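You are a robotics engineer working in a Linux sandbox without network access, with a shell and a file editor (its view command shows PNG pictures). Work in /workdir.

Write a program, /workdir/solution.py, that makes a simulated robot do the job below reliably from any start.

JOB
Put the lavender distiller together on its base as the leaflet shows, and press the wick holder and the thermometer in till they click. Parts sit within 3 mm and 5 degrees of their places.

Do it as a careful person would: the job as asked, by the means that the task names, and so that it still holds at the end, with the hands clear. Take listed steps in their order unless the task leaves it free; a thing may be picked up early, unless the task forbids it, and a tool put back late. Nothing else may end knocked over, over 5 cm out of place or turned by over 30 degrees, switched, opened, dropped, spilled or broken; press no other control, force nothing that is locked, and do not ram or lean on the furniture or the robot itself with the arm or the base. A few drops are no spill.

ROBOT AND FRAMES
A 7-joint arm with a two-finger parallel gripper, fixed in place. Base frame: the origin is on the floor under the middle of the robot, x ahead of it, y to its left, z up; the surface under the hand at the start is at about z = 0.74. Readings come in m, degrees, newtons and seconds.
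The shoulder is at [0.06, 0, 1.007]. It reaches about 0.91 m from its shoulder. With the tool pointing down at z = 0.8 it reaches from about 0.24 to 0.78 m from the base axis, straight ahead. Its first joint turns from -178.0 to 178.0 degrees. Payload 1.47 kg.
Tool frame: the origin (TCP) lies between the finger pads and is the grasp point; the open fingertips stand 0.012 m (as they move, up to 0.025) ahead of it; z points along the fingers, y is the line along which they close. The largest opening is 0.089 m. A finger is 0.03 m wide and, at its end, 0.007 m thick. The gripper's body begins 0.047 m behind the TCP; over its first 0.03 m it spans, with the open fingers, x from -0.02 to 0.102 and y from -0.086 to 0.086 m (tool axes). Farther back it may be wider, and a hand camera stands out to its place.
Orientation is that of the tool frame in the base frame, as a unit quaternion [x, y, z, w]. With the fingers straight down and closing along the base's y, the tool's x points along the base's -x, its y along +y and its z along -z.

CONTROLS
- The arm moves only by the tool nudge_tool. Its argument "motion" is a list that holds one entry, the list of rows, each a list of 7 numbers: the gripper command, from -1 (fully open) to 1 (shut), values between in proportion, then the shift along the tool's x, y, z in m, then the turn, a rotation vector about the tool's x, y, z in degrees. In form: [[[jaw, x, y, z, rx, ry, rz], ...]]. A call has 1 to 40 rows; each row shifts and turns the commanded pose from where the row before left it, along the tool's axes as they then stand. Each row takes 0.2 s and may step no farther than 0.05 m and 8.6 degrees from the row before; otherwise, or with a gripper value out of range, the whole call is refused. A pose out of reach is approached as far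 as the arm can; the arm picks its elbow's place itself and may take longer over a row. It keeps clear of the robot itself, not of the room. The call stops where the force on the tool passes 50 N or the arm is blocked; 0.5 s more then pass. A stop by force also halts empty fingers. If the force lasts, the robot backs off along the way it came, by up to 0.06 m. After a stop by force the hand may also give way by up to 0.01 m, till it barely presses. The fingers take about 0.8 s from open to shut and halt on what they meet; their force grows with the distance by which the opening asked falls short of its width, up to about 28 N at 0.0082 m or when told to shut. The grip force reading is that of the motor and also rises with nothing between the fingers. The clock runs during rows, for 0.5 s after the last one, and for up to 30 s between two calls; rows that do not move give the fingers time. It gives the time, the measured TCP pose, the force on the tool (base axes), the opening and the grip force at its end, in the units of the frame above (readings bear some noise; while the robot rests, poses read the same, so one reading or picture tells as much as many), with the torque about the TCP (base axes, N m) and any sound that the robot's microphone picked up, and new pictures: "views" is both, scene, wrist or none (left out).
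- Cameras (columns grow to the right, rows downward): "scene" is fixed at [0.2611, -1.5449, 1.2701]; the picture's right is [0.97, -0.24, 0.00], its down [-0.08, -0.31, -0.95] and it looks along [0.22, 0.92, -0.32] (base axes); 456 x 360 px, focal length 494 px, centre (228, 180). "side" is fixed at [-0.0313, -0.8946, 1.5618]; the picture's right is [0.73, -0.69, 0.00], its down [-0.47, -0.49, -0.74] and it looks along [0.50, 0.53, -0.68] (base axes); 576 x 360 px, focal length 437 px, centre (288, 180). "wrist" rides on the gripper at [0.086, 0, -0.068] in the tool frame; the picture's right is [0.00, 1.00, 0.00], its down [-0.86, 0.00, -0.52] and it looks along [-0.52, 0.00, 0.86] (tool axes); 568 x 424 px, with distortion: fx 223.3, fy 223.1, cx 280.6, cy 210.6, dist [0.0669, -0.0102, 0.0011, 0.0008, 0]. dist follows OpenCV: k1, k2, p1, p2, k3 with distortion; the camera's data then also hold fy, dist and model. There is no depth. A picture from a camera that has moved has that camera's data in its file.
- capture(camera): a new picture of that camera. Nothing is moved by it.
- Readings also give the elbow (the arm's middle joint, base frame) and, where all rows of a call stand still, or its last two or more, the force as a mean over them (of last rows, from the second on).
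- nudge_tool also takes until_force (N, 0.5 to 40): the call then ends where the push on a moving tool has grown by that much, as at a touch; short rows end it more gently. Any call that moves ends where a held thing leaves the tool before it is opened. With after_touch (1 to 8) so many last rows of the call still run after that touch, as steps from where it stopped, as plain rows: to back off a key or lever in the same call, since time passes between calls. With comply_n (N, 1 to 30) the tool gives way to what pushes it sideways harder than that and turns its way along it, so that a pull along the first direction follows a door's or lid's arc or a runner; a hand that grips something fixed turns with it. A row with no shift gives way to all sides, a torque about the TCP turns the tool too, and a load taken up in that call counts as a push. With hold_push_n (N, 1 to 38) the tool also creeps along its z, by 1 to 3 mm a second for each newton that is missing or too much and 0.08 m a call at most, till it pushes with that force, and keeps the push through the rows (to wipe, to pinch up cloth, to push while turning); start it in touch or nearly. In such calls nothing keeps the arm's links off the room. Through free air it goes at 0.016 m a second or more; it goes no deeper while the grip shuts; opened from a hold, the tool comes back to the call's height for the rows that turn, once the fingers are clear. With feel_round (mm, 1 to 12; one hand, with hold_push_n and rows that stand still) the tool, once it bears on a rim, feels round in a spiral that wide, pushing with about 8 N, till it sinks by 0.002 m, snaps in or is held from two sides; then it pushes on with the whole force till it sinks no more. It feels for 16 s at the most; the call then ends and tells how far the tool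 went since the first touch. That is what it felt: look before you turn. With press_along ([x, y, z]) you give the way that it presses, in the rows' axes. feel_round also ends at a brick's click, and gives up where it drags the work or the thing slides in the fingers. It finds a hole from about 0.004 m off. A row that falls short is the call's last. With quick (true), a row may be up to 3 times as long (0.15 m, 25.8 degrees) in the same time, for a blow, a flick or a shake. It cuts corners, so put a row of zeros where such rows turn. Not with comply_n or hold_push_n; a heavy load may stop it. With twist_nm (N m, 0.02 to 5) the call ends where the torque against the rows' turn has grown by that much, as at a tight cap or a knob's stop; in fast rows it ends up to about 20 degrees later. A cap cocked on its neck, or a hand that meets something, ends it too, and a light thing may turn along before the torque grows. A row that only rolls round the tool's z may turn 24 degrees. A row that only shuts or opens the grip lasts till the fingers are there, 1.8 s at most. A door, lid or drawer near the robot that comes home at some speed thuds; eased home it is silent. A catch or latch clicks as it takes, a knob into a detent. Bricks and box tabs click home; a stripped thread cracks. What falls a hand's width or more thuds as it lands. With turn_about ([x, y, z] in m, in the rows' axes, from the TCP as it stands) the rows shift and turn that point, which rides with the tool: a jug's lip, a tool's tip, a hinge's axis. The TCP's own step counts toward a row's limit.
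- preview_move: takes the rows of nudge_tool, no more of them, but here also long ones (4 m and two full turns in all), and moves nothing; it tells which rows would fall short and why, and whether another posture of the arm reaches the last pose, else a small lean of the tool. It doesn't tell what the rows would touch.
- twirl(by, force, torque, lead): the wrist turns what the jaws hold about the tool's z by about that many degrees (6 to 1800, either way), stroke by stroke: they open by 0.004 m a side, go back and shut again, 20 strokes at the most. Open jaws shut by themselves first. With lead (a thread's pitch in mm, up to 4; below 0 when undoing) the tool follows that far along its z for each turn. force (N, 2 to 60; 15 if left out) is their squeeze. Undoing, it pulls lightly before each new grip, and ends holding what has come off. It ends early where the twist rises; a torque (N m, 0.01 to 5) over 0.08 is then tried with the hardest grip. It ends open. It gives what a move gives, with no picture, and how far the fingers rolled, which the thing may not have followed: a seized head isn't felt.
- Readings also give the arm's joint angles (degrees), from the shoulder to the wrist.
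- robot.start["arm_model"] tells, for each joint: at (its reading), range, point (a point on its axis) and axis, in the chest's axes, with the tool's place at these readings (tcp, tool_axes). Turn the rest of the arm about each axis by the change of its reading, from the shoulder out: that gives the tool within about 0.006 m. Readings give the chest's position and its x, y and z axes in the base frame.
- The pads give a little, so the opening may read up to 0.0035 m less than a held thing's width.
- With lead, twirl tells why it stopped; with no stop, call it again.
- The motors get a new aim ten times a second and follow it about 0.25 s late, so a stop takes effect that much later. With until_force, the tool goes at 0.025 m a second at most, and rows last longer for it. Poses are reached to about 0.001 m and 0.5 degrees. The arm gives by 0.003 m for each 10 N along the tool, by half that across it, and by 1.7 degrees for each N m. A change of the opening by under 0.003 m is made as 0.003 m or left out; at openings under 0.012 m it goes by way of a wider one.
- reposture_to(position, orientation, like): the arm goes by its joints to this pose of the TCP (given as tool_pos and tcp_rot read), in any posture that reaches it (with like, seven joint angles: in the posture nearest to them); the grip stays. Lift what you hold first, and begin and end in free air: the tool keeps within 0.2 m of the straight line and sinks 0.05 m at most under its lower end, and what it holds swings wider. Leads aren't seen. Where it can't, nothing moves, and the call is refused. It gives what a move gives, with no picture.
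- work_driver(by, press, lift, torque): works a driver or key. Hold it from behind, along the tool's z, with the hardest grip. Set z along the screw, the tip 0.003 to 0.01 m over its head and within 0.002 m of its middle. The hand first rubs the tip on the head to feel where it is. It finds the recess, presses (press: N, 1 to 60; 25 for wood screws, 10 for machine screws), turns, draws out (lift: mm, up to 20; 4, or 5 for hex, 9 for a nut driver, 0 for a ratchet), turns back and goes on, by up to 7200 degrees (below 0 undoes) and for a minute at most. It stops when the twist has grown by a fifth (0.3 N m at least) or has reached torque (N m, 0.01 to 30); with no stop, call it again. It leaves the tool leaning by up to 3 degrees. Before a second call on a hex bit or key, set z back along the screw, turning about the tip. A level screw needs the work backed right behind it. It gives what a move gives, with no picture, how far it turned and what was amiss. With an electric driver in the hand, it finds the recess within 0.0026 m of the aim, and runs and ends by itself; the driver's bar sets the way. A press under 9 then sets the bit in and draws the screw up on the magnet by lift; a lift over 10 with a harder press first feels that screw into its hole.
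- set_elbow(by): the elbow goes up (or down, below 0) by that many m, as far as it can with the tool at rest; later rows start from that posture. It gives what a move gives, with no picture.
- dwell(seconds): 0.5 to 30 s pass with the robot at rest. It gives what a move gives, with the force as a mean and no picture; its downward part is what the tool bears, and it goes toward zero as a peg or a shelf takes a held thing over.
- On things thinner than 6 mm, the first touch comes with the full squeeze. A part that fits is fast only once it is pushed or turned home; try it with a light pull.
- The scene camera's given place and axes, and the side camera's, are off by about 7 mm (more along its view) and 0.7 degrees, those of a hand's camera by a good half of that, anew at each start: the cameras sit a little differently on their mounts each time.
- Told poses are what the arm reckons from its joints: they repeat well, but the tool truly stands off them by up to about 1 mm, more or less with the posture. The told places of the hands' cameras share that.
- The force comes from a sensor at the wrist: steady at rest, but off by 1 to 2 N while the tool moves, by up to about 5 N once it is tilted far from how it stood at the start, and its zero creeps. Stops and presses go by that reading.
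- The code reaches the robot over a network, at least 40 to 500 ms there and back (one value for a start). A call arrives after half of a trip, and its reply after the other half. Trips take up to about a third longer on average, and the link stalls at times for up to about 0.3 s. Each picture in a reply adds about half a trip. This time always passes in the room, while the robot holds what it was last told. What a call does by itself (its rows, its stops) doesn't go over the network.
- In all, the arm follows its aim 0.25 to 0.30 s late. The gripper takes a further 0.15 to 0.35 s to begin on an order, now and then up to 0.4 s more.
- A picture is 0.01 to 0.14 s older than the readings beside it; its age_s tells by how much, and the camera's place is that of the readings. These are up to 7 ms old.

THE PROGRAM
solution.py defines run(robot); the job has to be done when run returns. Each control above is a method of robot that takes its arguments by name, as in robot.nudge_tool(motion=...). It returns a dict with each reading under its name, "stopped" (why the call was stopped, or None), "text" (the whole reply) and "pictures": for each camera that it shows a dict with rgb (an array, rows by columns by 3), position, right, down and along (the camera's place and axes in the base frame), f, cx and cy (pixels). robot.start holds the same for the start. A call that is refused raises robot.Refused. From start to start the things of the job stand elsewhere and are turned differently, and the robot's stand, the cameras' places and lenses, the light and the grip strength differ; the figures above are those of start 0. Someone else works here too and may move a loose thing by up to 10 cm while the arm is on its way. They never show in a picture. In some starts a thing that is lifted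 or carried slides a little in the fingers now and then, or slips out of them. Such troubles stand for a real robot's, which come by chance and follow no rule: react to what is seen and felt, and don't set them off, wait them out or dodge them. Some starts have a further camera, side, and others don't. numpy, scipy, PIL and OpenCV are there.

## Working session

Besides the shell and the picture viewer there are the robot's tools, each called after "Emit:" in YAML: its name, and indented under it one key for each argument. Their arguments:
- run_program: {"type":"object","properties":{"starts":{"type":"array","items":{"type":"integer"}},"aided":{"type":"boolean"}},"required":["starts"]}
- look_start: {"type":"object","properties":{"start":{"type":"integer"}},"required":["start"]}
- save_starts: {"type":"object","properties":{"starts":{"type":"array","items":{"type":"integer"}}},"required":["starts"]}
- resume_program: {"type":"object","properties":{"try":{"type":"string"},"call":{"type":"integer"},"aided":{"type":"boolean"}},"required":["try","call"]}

Start 0 reads:
time: 0.0
tool_pos: [0.4596, -0.0567, 1.0686]
tcp_rot: [0.0, 1.0, 0.0, 0.0]
ft_force: [0.0, 0.0, 0.0]
moment: [0.0, 0.0, 0.0]
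gripper_width: 0.0888
grasp_force: 0.0
joint angles: [-95.4, -46.1, 59.3, 112.5, 38.4, 94.3, 137.3]
elbow: [0.1229, 0.188, 1.2289]
chest position: [0.0, 0.0001, 1.007]
chest axes: [[1.0, -0.0004, 0.0], [0.0004, 1.0, 0.0], [0.0, 0.0, 1.0]]
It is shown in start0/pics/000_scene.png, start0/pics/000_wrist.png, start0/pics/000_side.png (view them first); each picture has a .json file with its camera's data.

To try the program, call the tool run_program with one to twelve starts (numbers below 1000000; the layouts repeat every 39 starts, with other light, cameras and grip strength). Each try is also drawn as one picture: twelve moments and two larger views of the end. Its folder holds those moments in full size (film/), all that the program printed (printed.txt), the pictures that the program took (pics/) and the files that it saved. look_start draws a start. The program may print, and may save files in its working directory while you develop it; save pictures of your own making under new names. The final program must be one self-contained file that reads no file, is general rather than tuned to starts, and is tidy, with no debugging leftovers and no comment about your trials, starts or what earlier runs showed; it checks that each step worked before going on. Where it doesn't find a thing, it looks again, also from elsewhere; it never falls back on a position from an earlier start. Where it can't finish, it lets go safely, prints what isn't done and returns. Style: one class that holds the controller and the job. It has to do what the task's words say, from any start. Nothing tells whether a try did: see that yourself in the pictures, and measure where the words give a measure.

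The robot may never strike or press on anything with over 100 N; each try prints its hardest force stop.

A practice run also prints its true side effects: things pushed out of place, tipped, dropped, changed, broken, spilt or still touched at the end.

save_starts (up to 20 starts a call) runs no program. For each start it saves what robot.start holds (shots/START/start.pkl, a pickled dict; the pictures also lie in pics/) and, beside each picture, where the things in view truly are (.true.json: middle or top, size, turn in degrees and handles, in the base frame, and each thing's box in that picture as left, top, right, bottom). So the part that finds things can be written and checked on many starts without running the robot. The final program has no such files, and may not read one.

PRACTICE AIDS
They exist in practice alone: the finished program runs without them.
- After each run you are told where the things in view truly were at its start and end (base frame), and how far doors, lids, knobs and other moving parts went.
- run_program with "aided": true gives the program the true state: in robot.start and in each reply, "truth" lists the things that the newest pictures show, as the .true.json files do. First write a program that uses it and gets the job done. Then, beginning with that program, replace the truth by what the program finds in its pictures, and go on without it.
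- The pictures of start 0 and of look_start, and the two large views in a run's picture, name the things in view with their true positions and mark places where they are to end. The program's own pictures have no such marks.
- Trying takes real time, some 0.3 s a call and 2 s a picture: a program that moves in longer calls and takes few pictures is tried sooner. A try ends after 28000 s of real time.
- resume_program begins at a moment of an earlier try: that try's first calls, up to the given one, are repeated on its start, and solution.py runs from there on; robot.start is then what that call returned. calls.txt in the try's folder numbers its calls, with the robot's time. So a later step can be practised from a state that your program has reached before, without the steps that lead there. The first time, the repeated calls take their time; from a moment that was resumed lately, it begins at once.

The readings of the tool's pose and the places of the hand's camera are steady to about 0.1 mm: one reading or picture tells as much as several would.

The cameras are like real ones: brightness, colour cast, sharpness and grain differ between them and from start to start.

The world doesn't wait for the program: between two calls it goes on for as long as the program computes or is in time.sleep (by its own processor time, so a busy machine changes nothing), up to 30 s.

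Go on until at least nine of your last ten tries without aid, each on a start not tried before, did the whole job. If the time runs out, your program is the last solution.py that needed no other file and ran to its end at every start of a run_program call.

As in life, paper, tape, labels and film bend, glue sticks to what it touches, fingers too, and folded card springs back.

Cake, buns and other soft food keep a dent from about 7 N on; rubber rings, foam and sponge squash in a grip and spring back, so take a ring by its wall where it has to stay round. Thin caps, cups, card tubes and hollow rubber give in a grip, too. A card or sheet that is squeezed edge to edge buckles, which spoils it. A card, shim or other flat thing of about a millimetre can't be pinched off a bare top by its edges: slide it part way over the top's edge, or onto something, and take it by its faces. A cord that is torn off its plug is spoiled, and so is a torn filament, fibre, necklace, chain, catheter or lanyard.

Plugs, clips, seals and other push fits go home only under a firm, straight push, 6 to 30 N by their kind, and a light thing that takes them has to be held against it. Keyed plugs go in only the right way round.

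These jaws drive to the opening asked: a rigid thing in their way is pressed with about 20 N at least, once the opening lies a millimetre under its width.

```bash
cd /workdir; ls -laR . | head -50; for f in start0/pics/*.json; do echo $f; cat $f; echo; done; nproc; free -g; python3 -V; pip list 2>/dev/null
```

```text
.:
total 16
drwxr-xr-x  4 agent agent 4096 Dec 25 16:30 .
drwxr-xr-x 22 root  root  4096 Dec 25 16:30 ..
drwxr-xr-x  2 agent agent 4096 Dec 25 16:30 pics
drwxr-xr-x  3 agent agent 4096 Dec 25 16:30 start0

./pics:
total 8
drwxr-xr-x 2 agent agent 4096 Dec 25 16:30 .
drwxr-xr-x 4 agent agent 4096 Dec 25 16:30 ..

./start0:
total 12
drwxr-xr-x 3 agent agent 4096 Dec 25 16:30 .
drwxr-xr-x 4 agent agent 4096 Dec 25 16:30 ..
drwxr-xr-x 2 agent agent 4096 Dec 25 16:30 pics

./start0/pics:
total 1072
drwxr-xr-x 2 agent agent   4096 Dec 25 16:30 .
drwxr-xr-x 3 agent agent   4096 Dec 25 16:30 ..
-rw-r--r-- 1 agent agent    198 Jan  1  1970 000_scene.json
-rw-r--r-- 1 agent agent 299845 Jan  1  1970 000_scene.png
-rw-r--r-- 1 agent agent    199 Jan  1  1970 000_side.json
-rw-r--r-- 1 agent agent 377170 Jan  1  1970 000_side.png
-rw-r--r-- 1 agent agent    274 Jan  1  1970 000_wrist.json
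-rw-r--r-- 1 agent agent 389269 Jan  1  1970 000_wrist.png
start0/pics/000_scene.json
{"position": [0.2611, -1.5449, 1.2701], "right": [0.9715, -0.2371, 0.0], "down": [-0.076, -0.3116, -0.9472], "along": [0.2246, 0.9202, -0.3207], "f": 494.5, "cx": 228.0, "cy": 180.0, "age_s": 0.079}
start0/pics/000_side.json
{"position": [-0.0313, -0.8946, 1.5618], "right": [0.727, -0.6867, 0.0], "down": [-0.4655, -0.4928, -0.7352], "along": [0.5048, 0.5345, -0.6779], "f": 437.0, "cx": 288.0, "cy": 180.0, "age_s": 0.066}
start0/pics/000_wrist.json
{"position": [0.3725, -0.0562, 1.1358], "right": [-0.0007, 1.0, 0.0006], "down": [0.8563, 0.0003, 0.5164], "along": [0.5164, 0.0008, -0.8563], "f": 223.3, "cx": 280.6, "cy": 210.6, "fy": 223.1, "dist": [0.0669, -0.0102, 0.0011, 0.0008, 0], "model": "radial", "age_s": 0.031}
2
               total        used        free      shared  buff/cache   available
Mem:               3           0           3           0           0           3
Swap:              0           0           0
Python 3.13.15
```

View /workdir/start0/pics/000_scene.png

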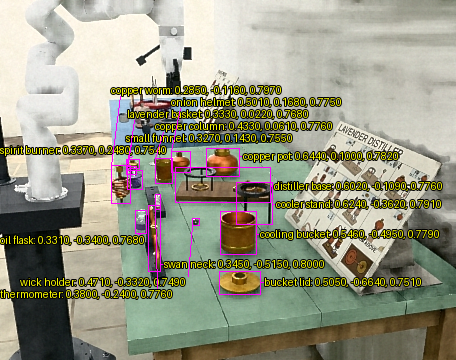

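View /workdir/start0/pics/000_wrist.png

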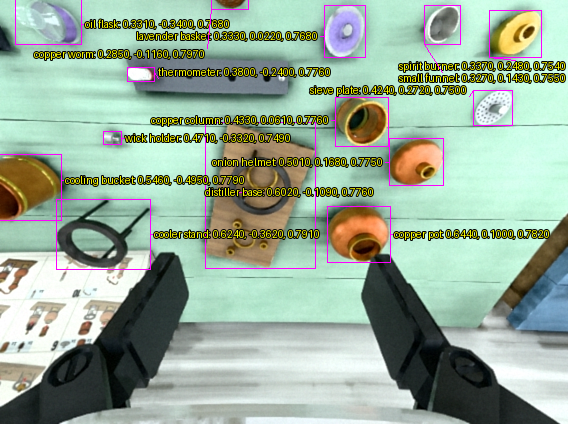

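View /workdir/start0/pics/000_side.png

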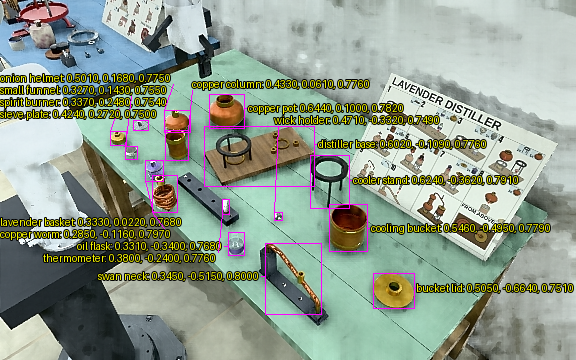

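Emit:
save_starts:
  starts: [0,1,2,3,4,5,6,7,8,9,10,11,12,13,14,15,16,17,18,19]

```text
shots/0: start.pkl, pics/000_scene.true.json, pics/000_wrist.true.json, pics/000_side.true.json
shots/1: start.pkl, pics/000_scene.true.json, pics/000_wrist.true.json, pics/000_side.true.json
shots/2: start.pkl, pics/000_scene.true.json, pics/000_wrist.true.json, pics/000_side.true.json
shots/3: start.pkl, pics/000_scene.true.json, pics/000_wrist.true.json, pics/000_side.true.json
shots/4: start.pkl, pics/000_scene.true.json, pics/000_wrist.true.json, pics/000_side.true.json
shots/5: start.pkl, pics/000_scene.true.json, pics/000_wrist.true.json, pics/000_side.true.json
shots/6: start.pkl, pics/000_scene.true.json, pics/000_wrist.true.json, pics/000_side.true.json
shots/7: start.pkl, pics/000_scene.true.json, pics/000_wrist.true.json, pics/000_side.true.json
shots/8: start.pkl, pics/000_scene.true.json, pics/000_wrist.true.json, pics/000_side.true.json
shots/9: start.pkl, pics/000_scene.true.json, pics/000_wrist.true.json, pics/000_side.true.json
shots/10: start.pkl, pics/000_scene.true.json, pics/000_wrist.true.json, pics/000_side.true.json
shots/11: start.pkl, pics/000_scene.true.json, pics/000_wrist.true.json, pics/000_side.true.json
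shots/12: start.pkl, pics/000_scene.true.json, pics/000_wrist.true.json, pics/000_side.true.json
shots/13: start.pkl, pics/000_scene.true.json, pics/000_wrist.true.json, pics/000_side.true.json
shots/14: start.pkl, pics/000_scene.true.json, pics/000_wrist.true.json, pics/000_side.true.json
shots/15: start.pkl, pics/000_scene.true.json, pics/000_wrist.true.json, pics/000_side.true.json
shots/16: start.pkl, pics/000_scene.true.json, pics/000_wrist.true.json, pics/000_side.true.json
shots/17: start.pkl, pics/000_scene.true.json, pics/000_wrist.true.json, pics/000_side.true.json
shots/18: start.pkl, pics/000_scene.true.json, pics/000_wrist.true.json, pics/000_side.true.json
shots/19: start.pkl, pics/000_scene.true.json, pics/000_wrist.true.json, pics/000_side.true.json
```

Emit:
look_start:
  start: 1

```text
time: 0.0
tool_pos: [0.0181, 0.4959, 1.0412]
tcp_rot: [-0.001, 1.0, 0.0, 0.0]
ft_force: [0.0, 0.0, 0.0]
moment: [0.0, 0.0, 0.0]
gripper_width: 0.0889
grasp_force: 0.0
joint angles: [94.6, 3.5, 0.2, 100.6, 0.0, 75.9, -85.2]
elbow: [0.054, 0.07, 1.2959]
chest position: [0.0001, 0.0, 1.0071]
chest axes: [[1.0, 0.0002, 0.0], [-0.0002, 1.0, 0.0], [0.0, 0.0, 1.0]]
pictures: runs/002_start1/pics/000_scene.png, runs/002_start1/pics/000_wrist.png, runs/002_start1/pics/000_side.png
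```

View /workdir/runs/002_start1/pics/000_side.png

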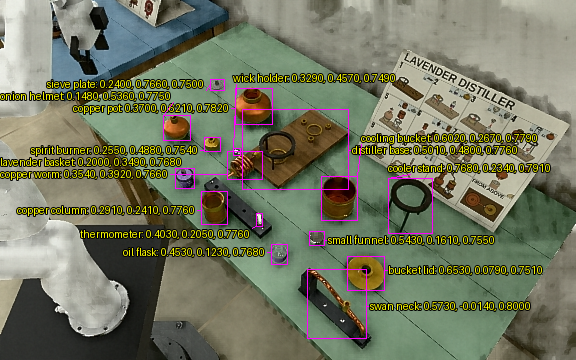

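View /workdir/runs/002_start1/pics/000_scene.png

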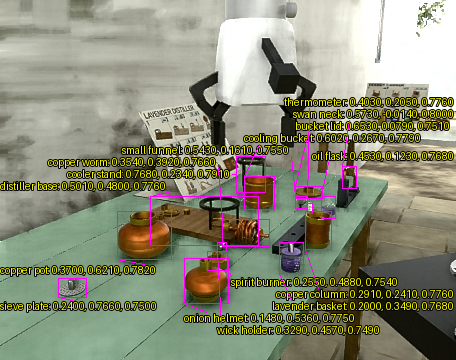

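View /workdir/runs/002_start1/pics/000_wrist.png

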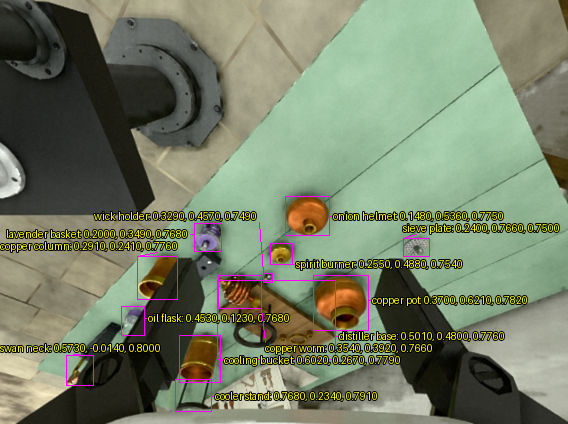

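Emit:
save_starts:
  starts: [20,21,22,23,24,25,26,27,28,29,30,31,32,33,34,35,36,37,38,39]

```text
shots/20: start.pkl, pics/000_scene.true.json, pics/000_wrist.true.json, pics/000_side.true.json
shots/21: start.pkl, pics/000_scene.true.json, pics/000_wrist.true.json, pics/000_side.true.json
shots/22: start.pkl, pics/000_scene.true.json, pics/000_wrist.true.json, pics/000_side.true.json
shots/23: start.pkl, pics/000_scene.true.json, pics/000_wrist.true.json, pics/000_side.true.json
shots/24: start.pkl, pics/000_scene.true.json, pics/000_wrist.true.json, pics/000_side.true.json
shots/25: start.pkl, pics/000_scene.true.json, pics/000_wrist.true.json, pics/000_side.true.json
shots/26: start.pkl, pics/000_scene.true.json, pics/000_wrist.true.json, pics/000_side.true.json
shots/27: start.pkl, pics/000_scene.true.json, pics/000_wrist.true.json, pics/000_side.true.json
shots/28: start.pkl, pics/000_scene.true.json, pics/000_wrist.true.json, pics/000_side.true.json
shots/29: start.pkl, pics/000_scene.true.json, pics/000_wrist.true.json, pics/000_side.true.json
shots/30: start.pkl, pics/000_scene.true.json, pics/000_wrist.true.json, pics/000_side.true.json
shots/31: start.pkl, pics/000_scene.true.json, pics/000_wrist.true.json, pics/000_side.true.json
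shots/32: start.pkl, pics/000_scene.true.json, pics/000_wrist.true.json, pics/000_side.true.json
shots/33: start.pkl, pics/000_scene.true.json, pics/000_wrist.true.json, pics/000_side.true.json
shots/34: start.pkl, pics/000_scene.true.json, pics/000_wrist.true.json, pics/000_side.true.json
shots/35: start.pkl, pics/000_scene.true.json, pics/000_wrist.true.json, pics/000_side.true.json
shots/36: start.pkl, pics/000_scene.true.json, pics/000_wrist.true.json, pics/000_side.true.json
shots/37: start.pkl, pics/000_scene.true.json, pics/000_wrist.true.json, pics/000_side.true.json
shots/38: start.pkl, pics/000_scene.true.json, pics/000_wrist.true.json, pics/000_side.true.json
shots/39: start.pkl, pics/000_scene.true.json, pics/000_wrist.true.json, pics/000_side.true.json
```

```bash
cd /workdir; cat > /workdir/stat.txt <<'E'
E
rm stat.txt; mkdir -p dev; cat > dev/lay.py <<'E'
import json,glob,pickle,numpy as np
def truth(s):
    T={}
    for f in glob.glob(f'/workdir/shots/{s}/pics/*.true.json'):
        for t in json.load(open(f))['things']: T[t['name']]=t
    return T
if __name__=='__main__':
    import collections
    by=collections.defaultdict(list)
    for s in range(40):
        T=truth(s); d=pickle.load(open(f'/workdir/shots/{s}/start.pkl','rb'))
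        print(s,len(T),list(d['pictures']),d['tool_pos'],d['tcp_rot'],d['joint angles'],d['chest position'], T['distiller base']['centre'],T['distiller base']['yaw'])
        for n,t in T.items(): by[n].append((s,t))
    for n,l in by.items():
        print(n,collections.Counter((tuple(t['size']),t['tilt']) for s,t in l))
        r=[np.hypot(t['centre'][0]-.06,t['centre'][1]) for s,t in l]
        print('   r',min(r),max(r), set(k for s,t in l for k in t))
E
python3 dev/lay.py
```

```text
0 16 ['scene', 'wrist', 'side'] [0.4596, -0.0567, 1.0686] [0.0, 1.0, 0.0, 0.0] [-95.4, -46.1, 59.3, 112.5, 38.4, 94.3, 137.3] [0.0, 0.0001, 1.007] [0.602, -0.109, 0.776] -17.0
1 16 ['scene', 'wrist', 'side'] [0.0181, 0.4959, 1.0412] [-0.001, 1.0, 0.0, 0.0] [94.6, 3.5, 0.2, 100.6, 0.0, 75.9, -85.2] [0.0001, 0.0, 1.0071] [0.501, 0.48, 0.776] 44.0
2 16 ['scene', 'wrist', 'side'] [0.4568, -0.0766, 1.0776] [0.0, 1.0, 0.0, -0.001] [-97.2, -43.9, 59.0, 111.1, 36.5, 94.4, 136.0] [-0.0, -0.0001, 1.0069] [0.513, -0.011, 0.776] -88.0
3 16 ['scene', 'wrist', 'side'] [0.4802, 0.1293, 0.9945] [-0.001, 1.0, 0.001, 0.0] [100.2, -28.5, -71.3, 118.3, -28.0, 73.6, -140.4] [-0.0002, 0.0001, 1.007] [0.481, 0.417, 0.776] 129.0
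4 16 ['scene', 'wrist', 'side'] [0.1518, 0.3274, 0.9942] [0.0, 1.0, 0.0, 0.0] [75.0, -26.4, -0.6, 137.6, -0.3, 68.8, -105.4] [-0.0, 0.0001, 1.0072] [0.432, 0.389, 0.776] -38.0
5 16 ['scene', 'wrist', 'side'] [0.379, 0.3764, 1.0671] [0.0, 1.0, 0.0, 0.0] [49.0, 2.7, 0.7, 97.3, -0.1, 80.0, -130.3] [0.0001, -0.0001, 1.0069] [0.558, 0.337, 0.776] -37.0
6 16 ['scene', 'wrist', 'side'] [0.3879, 0.051, 1.0934] [0.0, 1.0, 0.0, 0.0] [77.7, -46.6, -43.1, 120.4, -30.0, 96.3, -138.6] [-0.0, 0.0001, 1.0069] [0.505, 0.286, 0.776] -48.0
7 16 ['scene', 'wrist', 'side'] [0.2043, 0.3504, 1.0188] [0.0, 1.0, 0.0, 0.0] [68.7, -19.2, -0.9, 127.7, -0.3, 71.4, -112.1] [-0.0, -0.0001, 1.007] [0.563, 0.526, 0.776] 40.0
8 16 ['scene', 'wrist', 'side'] [0.3666, 0.2822, 1.0953] [0.0, 1.0, 0.0, 0.0] [40.7, -11.8, 1.7, 108.4, 0.3, 83.4, -137.7] [-0.0, -0.0, 1.007] [0.526, 0.3, 0.776] -43.0
9 16 ['scene', 'wrist', 'side'] [0.3964, 0.257, 1.0863] [0.001, 1.0, 0.001, 0.001] [39.0, -10.7, -1.5, 108.8, -0.3, 81.8, -142.3] [-0.0, -0.0, 1.007] [0.538, 0.39, 0.776] -49.0
10 16 ['scene', 'wrist', 'side'] [0.456, -0.081, 1.0109] [0.0, 1.0, 0.0, 0.0] [-97.1, -47.5, 63.3, 121.1, 41.4, 86.3, 132.9] [0.0001, -0.0002, 1.0071] [0.732, 0.076, 0.776] 162.0
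11 16 ['scene', 'wrist', 'side'] [0.4513, -0.1027, 1.0377] [0.0, 1.0, 0.0, 0.0] [-98.8, -44.1, 61.2, 117.5, 37.6, 88.0, 132.2] [0.0001, 0.0001, 1.0069] [0.608, 0.331, 0.776] -57.0
12 16 ['scene', 'wrist', 'side'] [0.0891, 0.4387, 1.0705] [-0.001, 1.0, -0.001, 0.0] [84.8, -7.6, 1.3, 108.2, 0.1, 79.5, -94.1] [0.0001, -0.0002, 1.007] [0.566, 0.459, 0.776] 45.0
13 16 ['scene', 'wrist', 'side'] [0.3959, 0.1223, 1.0509] [0.001, 1.0, 0.0, 0.0] [72.1, -33.2, -39.9, 125.3, -20.8, 81.9, -139.8] [0.0001, -0.0002, 1.0069] [0.584, -0.157, 0.776] 74.0
14 16 ['scene', 'wrist', 'side'] [0.4169, -0.3337, 1.0262] [0.0, 1.0, 0.0, 0.0] [-58.8, 2.0, 16.1, 105.0, -0.6, 73.1, 137.4] [0.0001, 0.0, 1.007] [0.516, -0.131, 0.776] -83.0
15 16 ['scene', 'wrist', 'side'] [0.4216, 0.0783, 1.0349] [0.0, 1.0, 0.0, 0.0] [85.4, -43.8, -53.3, 124.4, -33.8, 86.2, -136.1] [-0.0002, 0.0001, 1.007] [0.689, -0.138, 0.776] 171.0
16 16 ['scene', 'wrist', 'side'] [0.4001, -0.2325, 1.0354] [0.0, 1.0, 0.0, 0.0] [-41.2, -13.0, 6.1, 119.3, 1.4, 73.6, 144.4] [-0.0001, 0.0001, 1.007] [0.525, -0.095, 0.776] -87.0
17 16 ['scene', 'wrist', 'side'] [0.0999, 0.3613, 1.0556] [0.001, 1.0, 0.0, 0.0] [83.0, -22.5, 0.6, 124.5, 0.2, 78.0, -96.3] [-0.0002, -0.0001, 1.0071] [0.569, 0.415, 0.776] 58.0
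18 16 ['scene', 'wrist', 'side'] [0.3057, 0.291, 1.0252] [0.001, 1.0, 0.001, 0.0] [48.8, -18.9, 0.9, 126.4, 0.4, 72.5, -130.4] [0.0001, 0.0002, 1.0073] [0.48, 0.386, 0.776] 160.0
19 16 ['scene', 'wrist', 'side'] [0.141, 0.4352, 1.0114] [0.0, 1.0, -0.001, 0.0] [77.3, -6.5, 2.1, 116.8, 0.2, 69.8, -100.7] [-0.0, 0.0, 1.0071] [0.625, 0.4, 0.776] 42.0
20 16 ['scene', 'wrist', 'side'] [0.3715, 0.276, 1.0932] [0.0, 1.0, 0.0, 0.001] [44.7, -12.0, -2.7, 108.9, -0.6, 83.0, -137.9] [-0.0, 0.0002, 1.0069] [0.558, -0.123, 0.776] -12.0
21 16 ['scene', 'wrist', 'side'] [0.4557, 0.0822, 1.0669] [0.001, 1.0, 0.0, 0.0] [92.3, -38.9, -58.6, 113.6, -32.4, 89.3, -139.1] [-0.0, -0.0001, 1.0071] [0.559, 0.369, 0.776] -144.0
22 16 ['scene', 'wrist', 'side'] [0.3909, -0.0219, 1.0564] [-0.001, 1.0, -0.002, -0.001] [51.8, -40.8, -39.4, 127.8, -24.7, 86.4, -158.5] [-0.0, -0.0001, 1.007] [0.653, -0.122, 0.776] 2.0
23 16 ['scene', 'wrist', 'side'] [0.4274, 0.0654, 1.0919] [0.001, 1.0, 0.0, 0.0] [84.6, -40.8, -50.6, 114.6, -30.4, 93.6, -140.1] [0.0001, -0.0001, 1.0068] [0.654, -0.083, 0.776] 0.0
24 16 ['scene', 'wrist', 'side'] [0.2478, 0.2733, 1.021] [0.0, 1.0, 0.0, 0.0] [55.7, -28.7, -0.2, 135.0, -0.1, 73.8, -124.4] [-0.0001, -0.0001, 1.0072] [0.501, 0.378, 0.776] -26.0
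25 16 ['scene', 'wrist', 'side'] [0.3379, 0.2788, 0.9875] [0.0, 1.0, 0.0, 0.0] [43.9, -15.3, 1.1, 129.4, 0.3, 65.9, -135.1] [-0.0, 0.0, 1.0069] [0.534, -0.021, 0.776] -91.0
26 16 ['scene', 'wrist', 'side'] [0.3743, 0.1335, 1.0981] [0.0, 1.0, 0.0, 0.0] [68.8, -33.0, -32.6, 119.7, -17.0, 89.0, -139.1] [-0.0002, 0.0001, 1.007] [0.662, 0.352, 0.776] -135.0
27 16 ['scene', 'wrist', 'side'] [0.4163, 0.3301, 1.057] [0.0, 1.0, 0.0, 0.0] [42.2, 1.2, 0.6, 100.8, 0.0, 78.0, -137.1] [0.0, -0.0001, 1.007] [0.439, 0.356, 0.776] -43.0
28 16 ['scene', 'wrist', 'side'] [0.245, -0.3255, 0.9932] [0.002, 1.0, 0.001, 0.001] [-59.3, -19.3, -1.0, 132.1, -0.3, 67.3, 120.0] [0.0001, -0.0, 1.0068] [0.631, -0.189, 0.776] -175.0
29 16 ['scene', 'wrist', 'side'] [0.447, 0.0007, 1.0148] [0.0, 1.0, -0.001, 0.001] [81.1, -47.5, -59.5, 123.9, -39.6, 86.1, -144.7] [-0.0, 0.0, 1.0069] [0.479, 0.467, 0.776] 44.0
30 16 ['scene', 'wrist', 'side'] [0.3848, 0.2569, 1.0707] [0.001, 1.0, 0.0, 0.0] [40.9, -12.6, -2.2, 113.2, -0.5, 79.4, -141.1] [-0.0, 0.0002, 1.0069] [0.621, -0.04, 0.776] -1.0
31 16 ['scene', 'wrist', 'side'] [0.3985, 0.0549, 1.0449] [0.001, 1.0, 0.001, 0.001] [81.7, -50.1, -48.8, 126.8, -35.3, 91.0, -135.3] [-0.0001, 0.0001, 1.007] [0.576, 0.035, 0.776] -97.0
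32 16 ['scene', 'wrist', 'side'] [0.446, -0.1253, 0.9888] [0.0, 1.0, 0.001, 0.001] [-104.7, -49.3, 65.7, 123.6, 44.1, 84.3, 125.0] [-0.0002, -0.0001, 1.007] [0.581, -0.201, 0.776] -5.0
33 16 ['scene', 'wrist', 'side'] [0.4283, -0.1752, 1.0111] [0.001, 1.0, 0.0, 0.0] [-44.0, -13.9, 16.9, 123.6, 4.3, 69.9, 151.0] [-0.0, -0.0001, 1.0067] [0.625, -0.049, 0.776] -178.0
34 16 ['scene', 'wrist', 'side'] [0.4257, -0.1342, 1.0378] [0.001, 1.0, 0.0, 0.0] [-40.1, -18.2, 17.2, 122.9, 5.5, 74.6, 154.9] [0.0, 0.0, 1.007] [0.53, -0.127, 0.776] -89.0
35 16 ['scene', 'wrist', 'side'] [0.4338, 0.3114, 1.012] [0.0, 1.0, 0.0, 0.0] [36.9, 1.8, 3.0, 107.4, -0.1, 70.8, -140.2] [0.0001, 0.0001, 1.0072] [0.559, 0.276, 0.776] -45.0
36 16 ['scene', 'wrist', 'side'] [0.176, 0.3872, 1.0534] [0.0, 1.0, 0.0, 0.0] [73.5, -14.6, -0.1, 118.0, 0.0, 76.6, -106.6] [-0.0001, -0.0001, 1.0069] [0.477, 0.516, 0.776] 43.0
37 16 ['scene', 'wrist', 'side'] [0.43, 0.1967, 1.0713] [-0.001, 1.0, 0.0, 0.001] [65.3, -14.3, -32.7, 112.2, -7.8, 79.9, -145.2] [0.0001, -0.0001, 1.0071] [0.494, 0.332, 0.776] -31.0
38 16 ['scene', 'wrist', 'side'] [0.4437, 0.1314, 1.0132] [0.0, 1.0, 0.0, 0.0] [93.8, -34.4, -60.5, 122.0, -30.1, 78.3, -135.2] [-0.0002, -0.0, 1.0069] [0.494, 0.42, 0.776] -38.0
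39 16 ['scene', 'wrist', 'side'] [0.3377, 0.1589, 1.0932] [0.001, 1.0, 0.001, 0.0] [64.4, -34.4, -24.2, 123.9, -13.3, 88.1, -135.4] [0.0001, 0.0002, 1.007] [0.602, -0.109, 0.776] -17.0
distiller base Counter({((0.29, 0.15, 0.072), 0): 40})
   r 0.45313353440238785 0.7277946138849888 {'foot_top_z', 'box', 'size', 'yaw', 'name', 'centre', 'tilt'}
spirit burner Counter({((0.044, 0.044, 0.029), 0): 40})
   r 0.23866294224282075 0.6833125200082317 {'foot_top_z', 'box', 'size', 'yaw', 'name', 'centre', 'tilt'}
oil flask Counter({((0.036, 0.036, 0.056), 0): 40})
   r 0.24558908770545973 0.8302337020381672 {'foot_top_z', 'box', 'size', 'yaw', 'name', 'centre', 'tilt'}
small funnel Counter({((0.034, 0.034, 0.031), 0): 39, ((0.034, 0.034, 0.031), 63): 1})
   r 0.25616400996236766 0.7436054061126774 {'foot_top_z', 'box', 'size', 'yaw', 'name', 'centre', 'tilt'}
cooler stand Counter({((0.096, 0.096, 0.102), 0): 40})
   r 0.5332954153187518 0.795176081129205 {'foot_top_z', 'box', 'size', 'yaw', 'name', 'centre', 'tilt'}
copper pot Counter({((0.114, 0.114, 0.085), 0): 40})
   r 0.4016777315211786 0.786270309753586 {'foot_top_z', 'box', 'size', 'yaw', 'name', 'centre', 'tilt'}
sieve plate Counter({((0.048, 0.048, 0.021), 0): 40})
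   r 0.2872211691362599 0.7868646643483236 {'foot_top_z', 'box', 'size', 'yaw', 'name', 'centre', 'tilt'}
copper column Counter({((0.056, 0.056, 0.072), 0): 40})
   r 0.2654147697472769 0.7497366204207981 {'foot_top_z', 'box', 'size', 'yaw', 'name', 'centre', 'tilt'}
lavender basket Counter({((0.047, 0.047, 0.056), 0): 40})
   r 0.24865236777477104 0.8204590178674374 {'foot_top_z', 'box', 'size', 'yaw', 'name', 'centre', 'tilt'}
onion helmet Counter({((0.077, 0.077, 0.07), 0): 40})
   r 0.3065452658254569 0.7885334488783593 {'foot_top_z', 'box', 'size', 'yaw', 'name', 'centre', 'tilt'}
cooling bucket Counter({((0.084, 0.084, 0.078), 0): 40})
   r 0.4077744474583958 0.8226518096983682 {'foot_top_z', 'box', 'size', 'yaw', 'name', 'centre', 'tilt'}
copper worm Counter({((0.054, 0.054, 0.115), 0): 37, ((0.054, 0.054, 0.115), 90): 3})
   r 0.2172210855326895 0.6668650538152379 {'foot_top_z', 'box', 'size', 'yaw', 'name', 'centre', 'tilt'}
bucket lid Counter({((0.086, 0.086, 0.022), 0): 40})
   r 0.4013601873629222 0.8141038017353807 {'foot_top_z', 'box', 'size', 'yaw', 'name', 'centre', 'tilt'}
swan neck Counter({((0.164, 0.014, 0.108), 0): 40})
   r 0.44566018444550326 0.6595005686123401 {'foot_top_z', 'box', 'size', 'yaw', 'name', 'centre', 'tilt'}
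wick holder Counter({((0.018, 0.018, 0.023), 90): 40})
   r 0.2218152384305461 0.6573066255561402 {'foot_top_z', 'box', 'size', 'yaw', 'name', 'centre', 'tilt'}
thermometer Counter({((0.012, 0.012, 0.052), 0): 40})
   r 0.33241540277189324 0.5022071285834163 {'foot_top_z', 'box', 'size', 'yaw', 'name', 'centre', 'tilt'}
```

```bash
cd /workdir; python3 -c "
import cv2
for c in ['side','wrist','scene']:
    im=cv2.imread(f'shots/0/pics/000_{c}.png'); cv2.imwrite(f'pics/s0_{c}.png',cv2.resize(im,None,fx=2.5,fy=2.5,interpolation=cv2.INTER_CUBIC))
"
```

```text
(no output)
```

View /workdir/pics/s0_side.png

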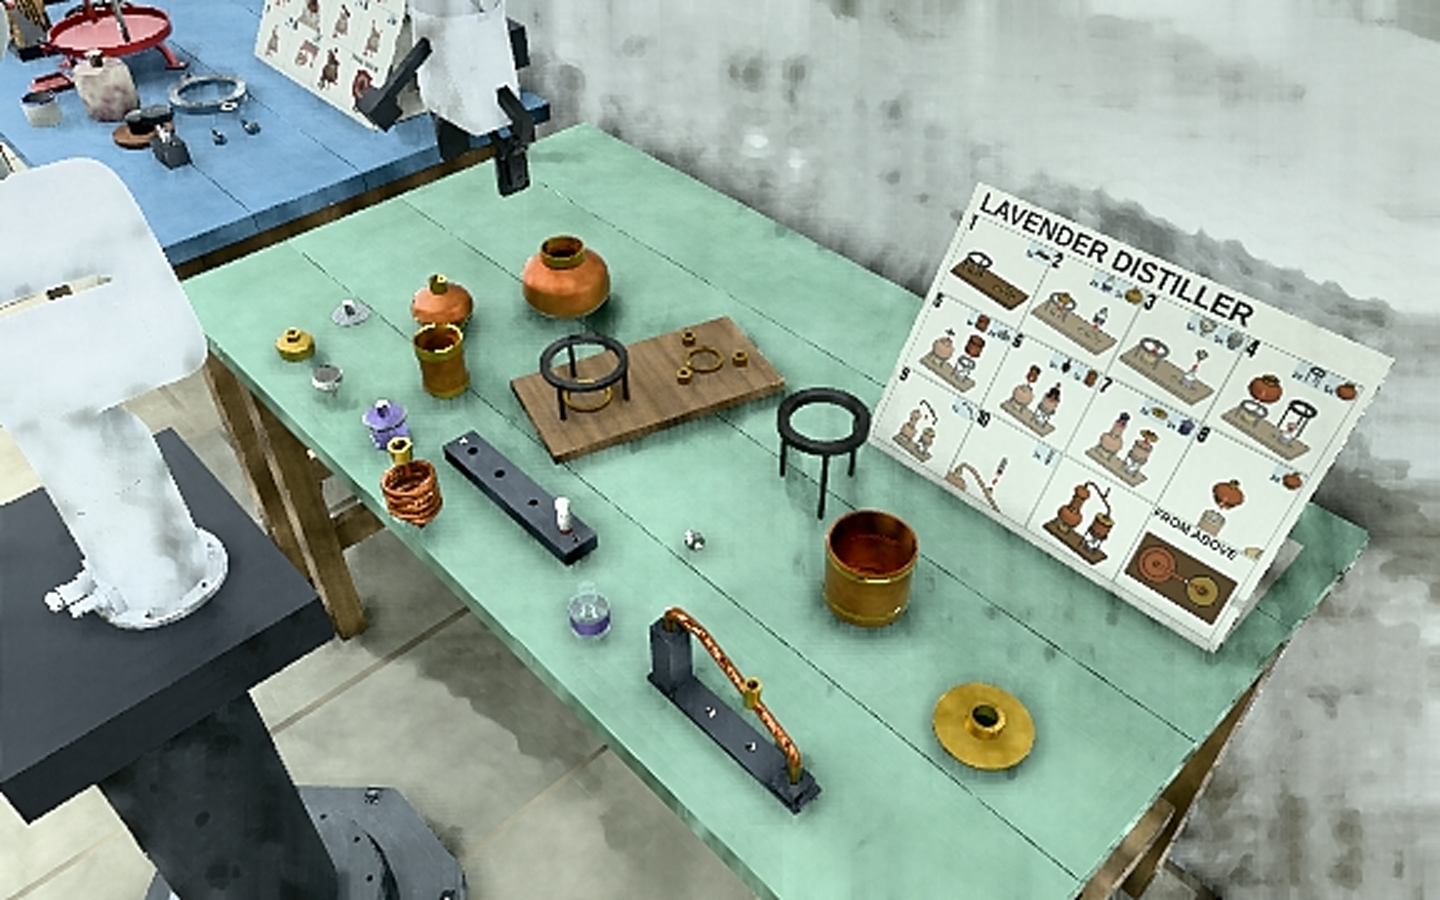

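View /workdir/pics/s0_wrist.png

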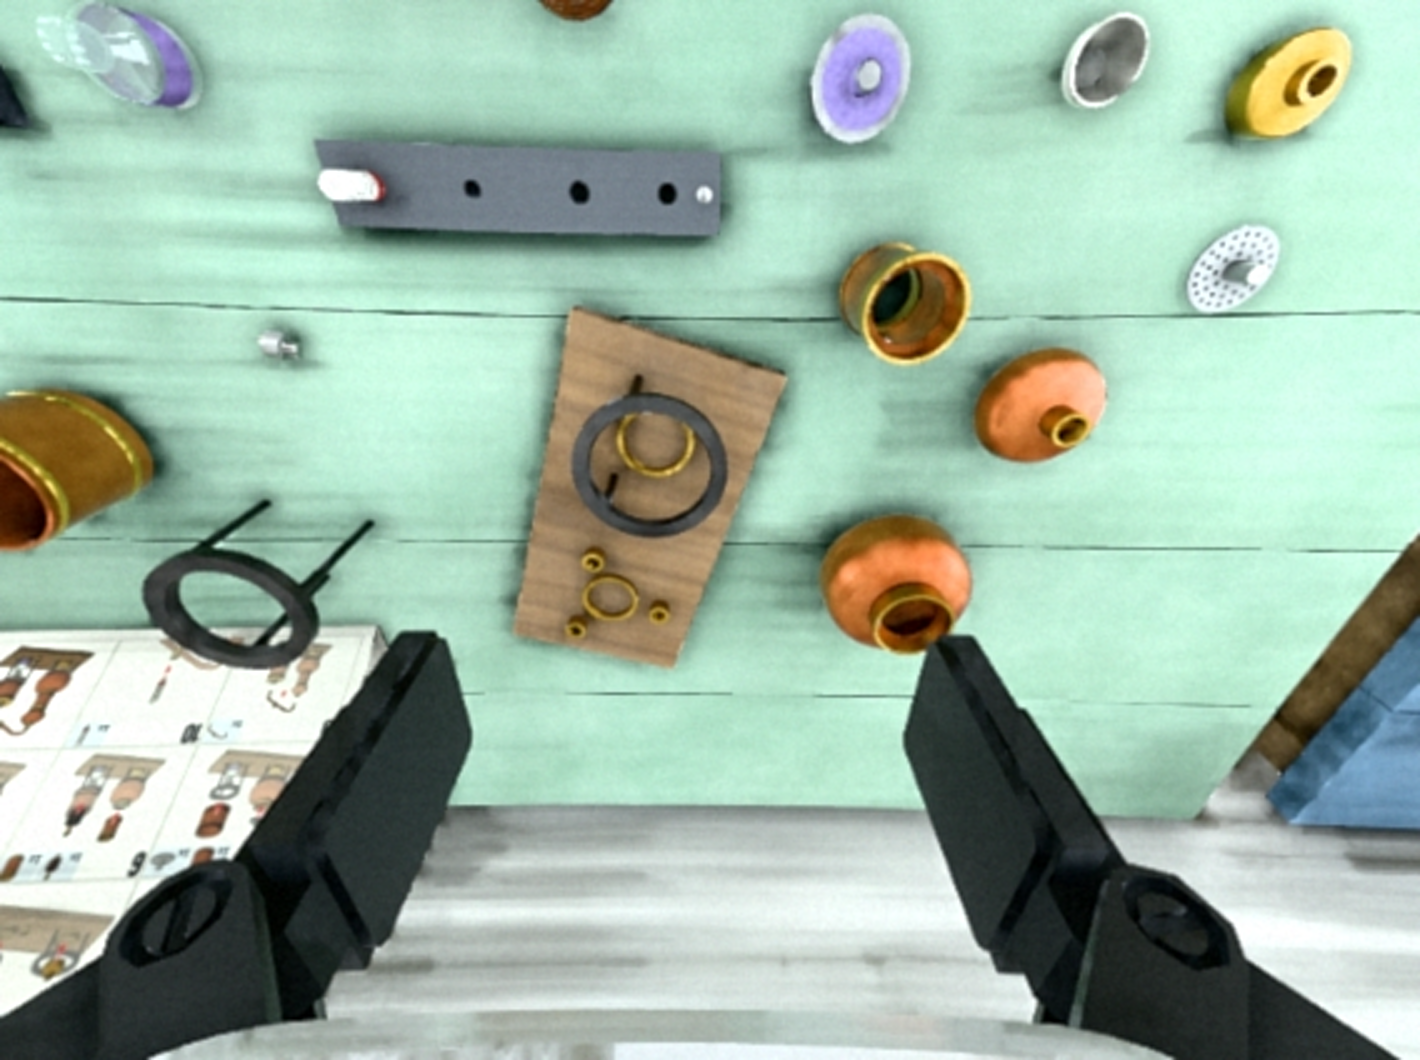

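```bash
cd /workdir; cat > dev/cam.py <<'E'
import numpy as np, cv2, json
def ray(c,u,v):
    p=np.array([[[u,v]]],float)
    K=np.array([[c['f'],0,c['cx']],[0,c.get('fy',c['f']),c['cy']],[0,0,1]])
    x,y=cv2.undistortPoints(p,K,np.array(c.get('dist',[0]*5),float))[0,0]
    d=np.array(c['right'])*x+np.array(c['down'])*y+np.array(c['along'])
    return np.array(c['position']),d/np.linalg.norm(d)
def onz(c,u,v,z):
    o,d=ray(c,u,v); return o+d*(z-o[2])/d[2]
def tri(rs):
    A=np.zeros((3,3));b=np.zeros(3)
    for o,d in rs:
        M=np.eye(3)-np.outer(d,d);A+=M;b+=M@o
    return np.linalg.solve(A,b)
E
cd dev; python3 -c "
from cam import *
c=json.load(open('../shots/0/pics/000_side.json')); s=json.load(open('../shots/0/pics/000_scene.json'))
print(onz(c,870/2.5,440/2.5,.745),onz(c,1215/2.5,650/2.5,.745))
print(tri([ray(c,975/2.5,183/2.5),ray(s,338,120)]),tri([ray(c,1395/2.5,358/2.5),ray(s,447,156)]))
"
```

```text
[ 0.70969116 -0.35337683  0.745     ] [ 0.72165122 -0.76074524  0.745     ]
[ 0.86417966 -0.3323441   0.99501148] [ 0.88151204 -0.75680467  1.00385061]
```

```bash
cd /workdir; cat > dev/mv.py <<'E'
import numpy as np, cv2, pickle
from scipy.spatial.transform import Rotation as Rot
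CAM=np.array([0.086,0,-0.068])
def down(yaw,tilt=0):
    """tool down, camera looking toward heading yaw; tilt>0 swings the fingers toward that heading"""
    return Rot.from_euler('z',yaw,degrees=True).as_matrix()@Rot.from_euler('y',-tilt,degrees=True).as_matrix()@np.diag([-1.,1,-1])
class M:
    def __init__(s,robot):
        s.r=robot; s.last=robot.start; s.jaw=-1; s.shots=[]
    @property
    def p(s): return np.array(s.last['tool_pos'])
    @property
    def R(s): return Rot.from_quat(s.last['tcp_rot']).as_matrix()
    def rows(s,p,R,jaw,step=0.04,turn=8):
        p0,R0=s.p,s.R
        rv=Rot.from_matrix(R0.T@R).as_rotvec(degrees=True)
        n=int(max(1,np.ceil(np.linalg.norm(p-p0)/step),np.ceil(np.linalg.norm(rv)/turn)))
        out=[];Rk=R0
        for k in range(n):
            out.append([float(jaw),*map(float,Rk.T@(p-p0)/n),*map(float,rv/n)])
            Rk=Rk@Rot.from_rotvec(rv/n,degrees=True).as_matrix()
        return out
    def go(s,p,R=None,jaw=None,step=0.04,**kw):
        if jaw is not None: s.jaw=jaw
        p=np.array(p,float); R=s.R if R is None else R
        rows=s.rows(p,R,s.jaw,step)
        for i in range(0,len(rows),40):
            s.last=s.r.nudge_tool(motion=[rows[i:i+40]],**kw)
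            if s.last['stopped']: break
        e=np.linalg.norm(s.p-p); a=np.degrees(Rot.from_matrix(s.R.T@R).magnitude())
        print('go',np.round(p,4),'err %.4f %.2f'%(e,a),s.last['stopped'],s.last['ft_force'],s.last['gripper_width'],s.last['joint angles'])
        return s.last
    def snap(s,name,cam='wrist'):
        r=s.r.capture(camera=cam); pic=r['pictures'][cam]
        s.shots.append(dict(name=name,pic=pic,p=s.p,R=s.R,truth=r.get('truth')))
        return pic
    def save(s): pickle.dump(s.shots,open('shots.pkl','wb'))
E
cat > dev/e1.py <<'E'
def run(robot):
    m=M(robot)
    m.go([0.55,-0.4,1.08],down(0,20))
    print(m.last['text']); print(m.last.keys())
    B=np.array([0.715,0,0.745]);U=np.array([0.155,0,0.255])
    R=down(0,25)
    ax=R@np.array([-0.52,0,0.86])
    c=B+U*.5+[0,-.555,0]-ax*.27
    m.go(c-R@CAM,R); m.snap('all')
    for v,t,d in ((.72,25,.15),(.45,22,.15),(.18,10,.17)):
        R=down(0,t); ax=R@np.array([-0.52,0,0.86])
        for y in (-.41,-.505,-.60,-.70)[::(1 if v!=.45 else -1)]:
            c=B+U*(v+.06)+[0,y,0]-ax*d
            m.go(c-R@CAM,R); m.snap(f'{v}_{y}')
    m.save()
E
cat dev/mv.py dev/e1.py > solution.py
```

```text
(no output)
```

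Emit:
run_program:
  starts: [0]
  aided: true

```text
start 0: the program ran to its end; ended at 14 s after 27 calls; force stops 0; side effects: none; picture: runs/004_start0/film.png
truly, at the start (base frame, m): distiller base middle [0.602, -0.109, 0.776], turned -17.0 degrees; spirit burner middle [0.337, 0.248, 0.754], turned -68.0 degrees; oil flask middle [0.331, -0.34, 0.768], turned -69.0 degrees; small funnel middle [0.327, 0.143, 0.755], turned -128.0 degrees; cooler stand middle [0.624, -0.362, 0.791], turned 16.0 degrees; copper pot middle [0.644, 0.1, 0.782], turned -69.0 degrees; sieve plate middle [0.424, 0.272, 0.75], turned -175.0 degrees; copper column middle [0.433, 0.061, 0.776], turned -59.0 degrees; lavender basket middle [0.333, 0.022, 0.768], turned 11.0 degrees; onion helmet middle [0.501, 0.168, 0.775], turned 94.0 degrees; cooling bucket middle [0.546, -0.495, 0.779], turned 172.0 degrees; copper worm middle [0.285, -0.116, 0.797], turned 123.0 degrees; bucket lid middle [0.505, -0.664, 0.751], turned -134.0 degrees; swan neck middle [0.345, -0.515, 0.8], turned -90.0 degrees; wick holder middle [0.471, -0.332, 0.749], turned 73.0 degrees; thermometer middle [0.38, -0.24, 0.776], turned -90.0 degrees
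truly, at the end (base frame, m): distiller base middle [0.602, -0.109, 0.776], turned -17.0 degrees; spirit burner middle [0.337, 0.248, 0.754], turned -68.0 degrees; oil flask middle [0.331, -0.34, 0.768], turned -69.0 degrees; small funnel middle [0.327, 0.143, 0.755], turned -128.0 degrees; cooler stand middle [0.624, -0.362, 0.791], turned 16.0 degrees; copper pot middle [0.644, 0.1, 0.782], turned -69.0 degrees; sieve plate middle [0.424, 0.272, 0.75], turned -175.0 degrees; copper column middle [0.433, 0.061, 0.776], turned -59.0 degrees; lavender basket middle [0.333, 0.022, 0.768], turned 11.0 degrees; onion helmet middle [0.501, 0.168, 0.775], turned 94.0 degrees; cooling bucket middle [0.546, -0.495, 0.779], turned 172.0 degrees; copper worm middle [0.285, -0.116, 0.797], turned 123.0 degrees; bucket lid middle [0.505, -0.664, 0.751], turned -134.0 degrees; swan neck middle [0.345, -0.515, 0.8], turned -90.0 degrees; wick holder middle [0.471, -0.332, 0.749], turned 73.0 degrees; thermometer middle [0.38, -0.24, 0.776], turned -90.0 degrees
go [ 0.55 -0.4   1.08] err 0.0007 0.17 None [0.6, 0.8, 1.2] 0.0888 [-175.4, -41.8, 100.3, 75.5, 59.6, 86.7, 111.9]
time: 2.6
tool_pos: [0.5503, -0.3994, 1.0799]
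tcp_rot: [-0.001, 0.985, 0.001, 0.174]
ft_force: [0.6, 0.8, 1.2]
moment: [-0.11, 0.16, -0.02]
gripper_width: 0.0888
grasp_force: 0.0
joint angles: [-175.4, -41.8, 100.3, 75.5, 59.6, 86.7, 111.9]
elbow: [0.2659, -0.0349, 1.219]
joints allow a turn about the tool's z of: [60.0, -280.0]
chest position: [0.0, 0.0001, 1.007]
chest axes: [[1.0, -0.0001, 0.0], [0.0001, 1.0, 0.0], [0.0, 0.0, 1.0]]
dict_keys(['stopped', 'text', 'time', 'tool_pos', 'tcp_rot', 'ft_force', 'moment', 'gripper_width', 'grasp_force', 'joint angles', 'elbow', "joints allow a turn about the tool's z of", 'chest position', 'chest axes', 'truth', 'pictures'])
go [ 0.6738 -0.555   0.9983] err 0.2104 4.86 None [0.5, 0.7, 1.1] 0.0888 [-175.2, -50.7, 89.7, 74.0, 71.0, 93.8, 109.2]
go [ 0.8174 -0.41    1.0026] err 0.2723 4.86 None [0.4, 0.2, 1.5] 0.0888 [-175.4, -50.8, 90.0, 73.7, 71.1, 93.7, 109.4]
go [ 0.8174 -0.505   1.0026] err 0.2895 4.86 None [0.3, 0.6, 1.7] 0.0888 [-175.5, -50.9, 90.1, 73.3, 71.2, 93.7, 109.7]
go [ 0.8174 -0.6     1.0026] err 0.3357 4.86 None [0.2, 0.6, 1.7] 0.0888 [-175.5, -50.9, 90.1, 73.4, 71.2, 93.7, 109.7]
go [ 0.8174 -0.7     1.0026] err 0.4032 4.86 None [0.2, 0.6, 1.6] 0.0888 [-175.5, -50.9, 90.1, 73.4, 71.2, 93.7, 109.7]
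go [ 0.7786 -0.7     0.9346] err 0.3976 1.87 None [0.4, 0.5, 1.7] 0.0888 [-175.7, -51.0, 90.3, 73.1, 71.3, 93.7, 109.8]
go [ 0.7786 -0.6     0.9346] err 0.3283 1.79 None [0.6, 0.9, 1.5] 0.0888 [-175.1, -50.9, 90.0, 73.8, 71.4, 93.0, 109.1]
go [ 0.7786 -0.505   0.9346] err 0.2795 1.79 None [0.6, 0.9, 1.4] 0.0888 [-175.2, -51.1, 90.2, 73.6, 71.5, 92.9, 109.1]
go [ 0.7786 -0.41    0.9346] err 0.2567 1.79 None [0.3, 0.9, 1.3] 0.0888 [-175.2, -50.3, 91.6, 73.5, 70.4, 91.9, 109.6]
go [ 0.7363 -0.41    0.8828] err 0.2538 10.55 None [0.1, 0.8, 1.5] 0.0888 [-175.3, -50.6, 91.9, 73.4, 70.7, 91.6, 109.8]
go [ 0.7363 -0.505   0.8828] err 0.2732 10.55 None [0.4, 1.0, 1.6] 0.0888 [-175.4, -50.7, 92.1, 73.3, 70.8, 91.5, 109.8]
go [ 0.7363 -0.6     0.8828] err 0.3219 10.55 None [0.4, 0.9, 1.6] 0.0888 [-175.4, -50.7, 92.1, 73.3, 70.7, 91.5, 109.8]
go [ 0.7363 -0.7     0.8828] err 0.3918 10.37 None [0.0, 1.0, 1.7] 0.0888 [-174.9, -50.9, 91.8, 73.5, 70.6, 91.1, 109.9]
```

```bash
cd /workdir; cat > dev/kin.py <<'E'
import numpy as np
from scipy.spatial.transform import Rotation as Rot
class Kin:
    def __init__(s,start):
        a=start['arm_model']
        C=np.array(start['chest axes']).T; o=np.array(start['chest position'])
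        s.at=np.array(a['at']); s.lim=np.array(a['range'])
        s.pt=np.array(a['point'])@C.T+o; s.ax=np.array(a['axis'])@C.T
        s.ax/=np.linalg.norm(s.ax,axis=1)[:,None]
        s.tcp=C@np.array(a['tcp'])+o; s.R0=C@np.array(a['tool_axes']).T
    def fk(s,q):
        R=np.eye(3);t=np.zeros(3);P=[];A=[]
        Rs=Rot.from_rotvec(s.ax*np.radians(np.array(q)-s.at)[:,None]).as_matrix()
        for i in range(7):
            P.append(R@s.pt[i]+t);A.append(R@s.ax[i])
            t=t+R@(s.pt[i]-Rs[i]@s.pt[i]);R=R@Rs[i]
        return R@s.tcp+t,R@s.R0,np.array(P),np.array(A)
    def ik(s,p,R,q0,free=(0,1,3,4,5,6)):
        q=np.array(q0,float);free=list(free)
        for _ in range(60):
            t,Rt,P,A=s.fk(q)
            e=np.r_[p-t,0.3*Rot.from_matrix(R@Rt.T).as_rotvec()]
            if np.linalg.norm(e)<1e-4: return q
            J=np.vstack([np.cross(A,t-P).T,0.3*A.T])[:,free]
            d=np.degrees(J.T@np.linalg.solve(J@J.T+1e-4*np.eye(6),e))
            q[free]+=d*min(1,20/np.abs(d).max())
        return None
    def natural(s,p,R):
        az=np.degrees(np.arctan2(p[1],p[0]-.06))
        yaw=np.degrees(np.arctan2(-R[1,0],-R[0,0]))
        q=s.ik(p,R,[az,10,0,90,0,80,(az-yaw)%360-180])
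        if q is not None: q[6]=(q[6]+180)%360-180
        return q
E
cd dev; python3 -c "
from kin import *; from mv import *
import pickle
k=Kin(pickle.load(open('../shots/0/start.pkl','rb')))
np.set_printoptions(precision=4,suppress=True)
print(k.fk([0]*7))
for s in (1,3,14):
    d=pickle.load(open(f'../shots/{s}/start.pkl','rb')); print(k.fk(d['joint angles'])[0],d['tool_pos'])
for z in (.75,.8,.85,.9,.95,1.0,1.05,1.1):
  for yaw in (180,):
    ok=[r for r in np.arange(.15,.95,.005) if (lambda q:q is not None and (q>k.lim[:,0]).all() and (q<k.lim[:,1]).all())(k.natural(np.array([r+.06,0,z]),down(yaw)))]
    print(z,min(ok),max(ok))
for t in (10,20,30,45):
    z=.78
    ok=[r for r in np.arange(.15,1.05,.005) if (lambda q:q is not None and (q>k.lim[:,0]).all() and (q<k.lim[:,1]).all())(k.natural(np.array([r+.06,0,z]),down(180,-t)))]
    print(t,min(ok),max(ok))
"
```

```text
(array([-0.0409,  0.0001,  1.8894]), array([[-1.    , -0.0004,  0.0001],
       [ 0.0004, -1.    , -0.0001],
       [ 0.0001, -0.0001,  1.    ]]), array([[ 0.06  ,  0.0001,  1.007 ],
       [ 0.06  ,  0.0001,  1.007 ],
       [ 0.06  ,  0.    ,  1.3   ],
       [ 0.1125,  0.    ,  1.3   ],
       [ 0.035 ,  0.0001,  1.6426],
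       [ 0.035 ,  0.0001,  1.6426],
       [-0.0409,  0.0001,  1.7396]]), array([[ 0.    ,  0.    ,  1.    ],
       [ 0.0004,  1.    ,  0.    ],
       [ 0.0001,  0.    ,  1.    ],
       [ 0.0003,  1.    ,  0.    ],
       [ 0.0001, -0.0001,  1.    ],
       [ 0.0003,  1.    ,  0.0001],
       [ 0.0001, -0.0001,  1.    ]]))
[0.0186 0.4957 1.0412] [0.0181, 0.4959, 1.0412]
[0.4799 0.1296 0.9949] [0.4802, 0.1293, 0.9945]
[ 0.4172 -0.3331  1.0257] [0.4169, -0.3337, 1.0262]
0.75 0.21000000000000005 0.7200000000000005
0.8 0.20500000000000004 0.7200000000000005
0.85 0.18000000000000002 0.7150000000000005
0.9 0.15 0.7050000000000005
0.95 0.15 0.6950000000000005
1.0 0.15 0.6750000000000005
1.05 0.15 0.6550000000000005
1.1 0.15 0.6250000000000004
10 0.2550000000000001 0.7650000000000006
20 0.29000000000000015 0.8000000000000006
30 0.31500000000000017 0.8350000000000006
45 0.31000000000000016 0.8650000000000007
```

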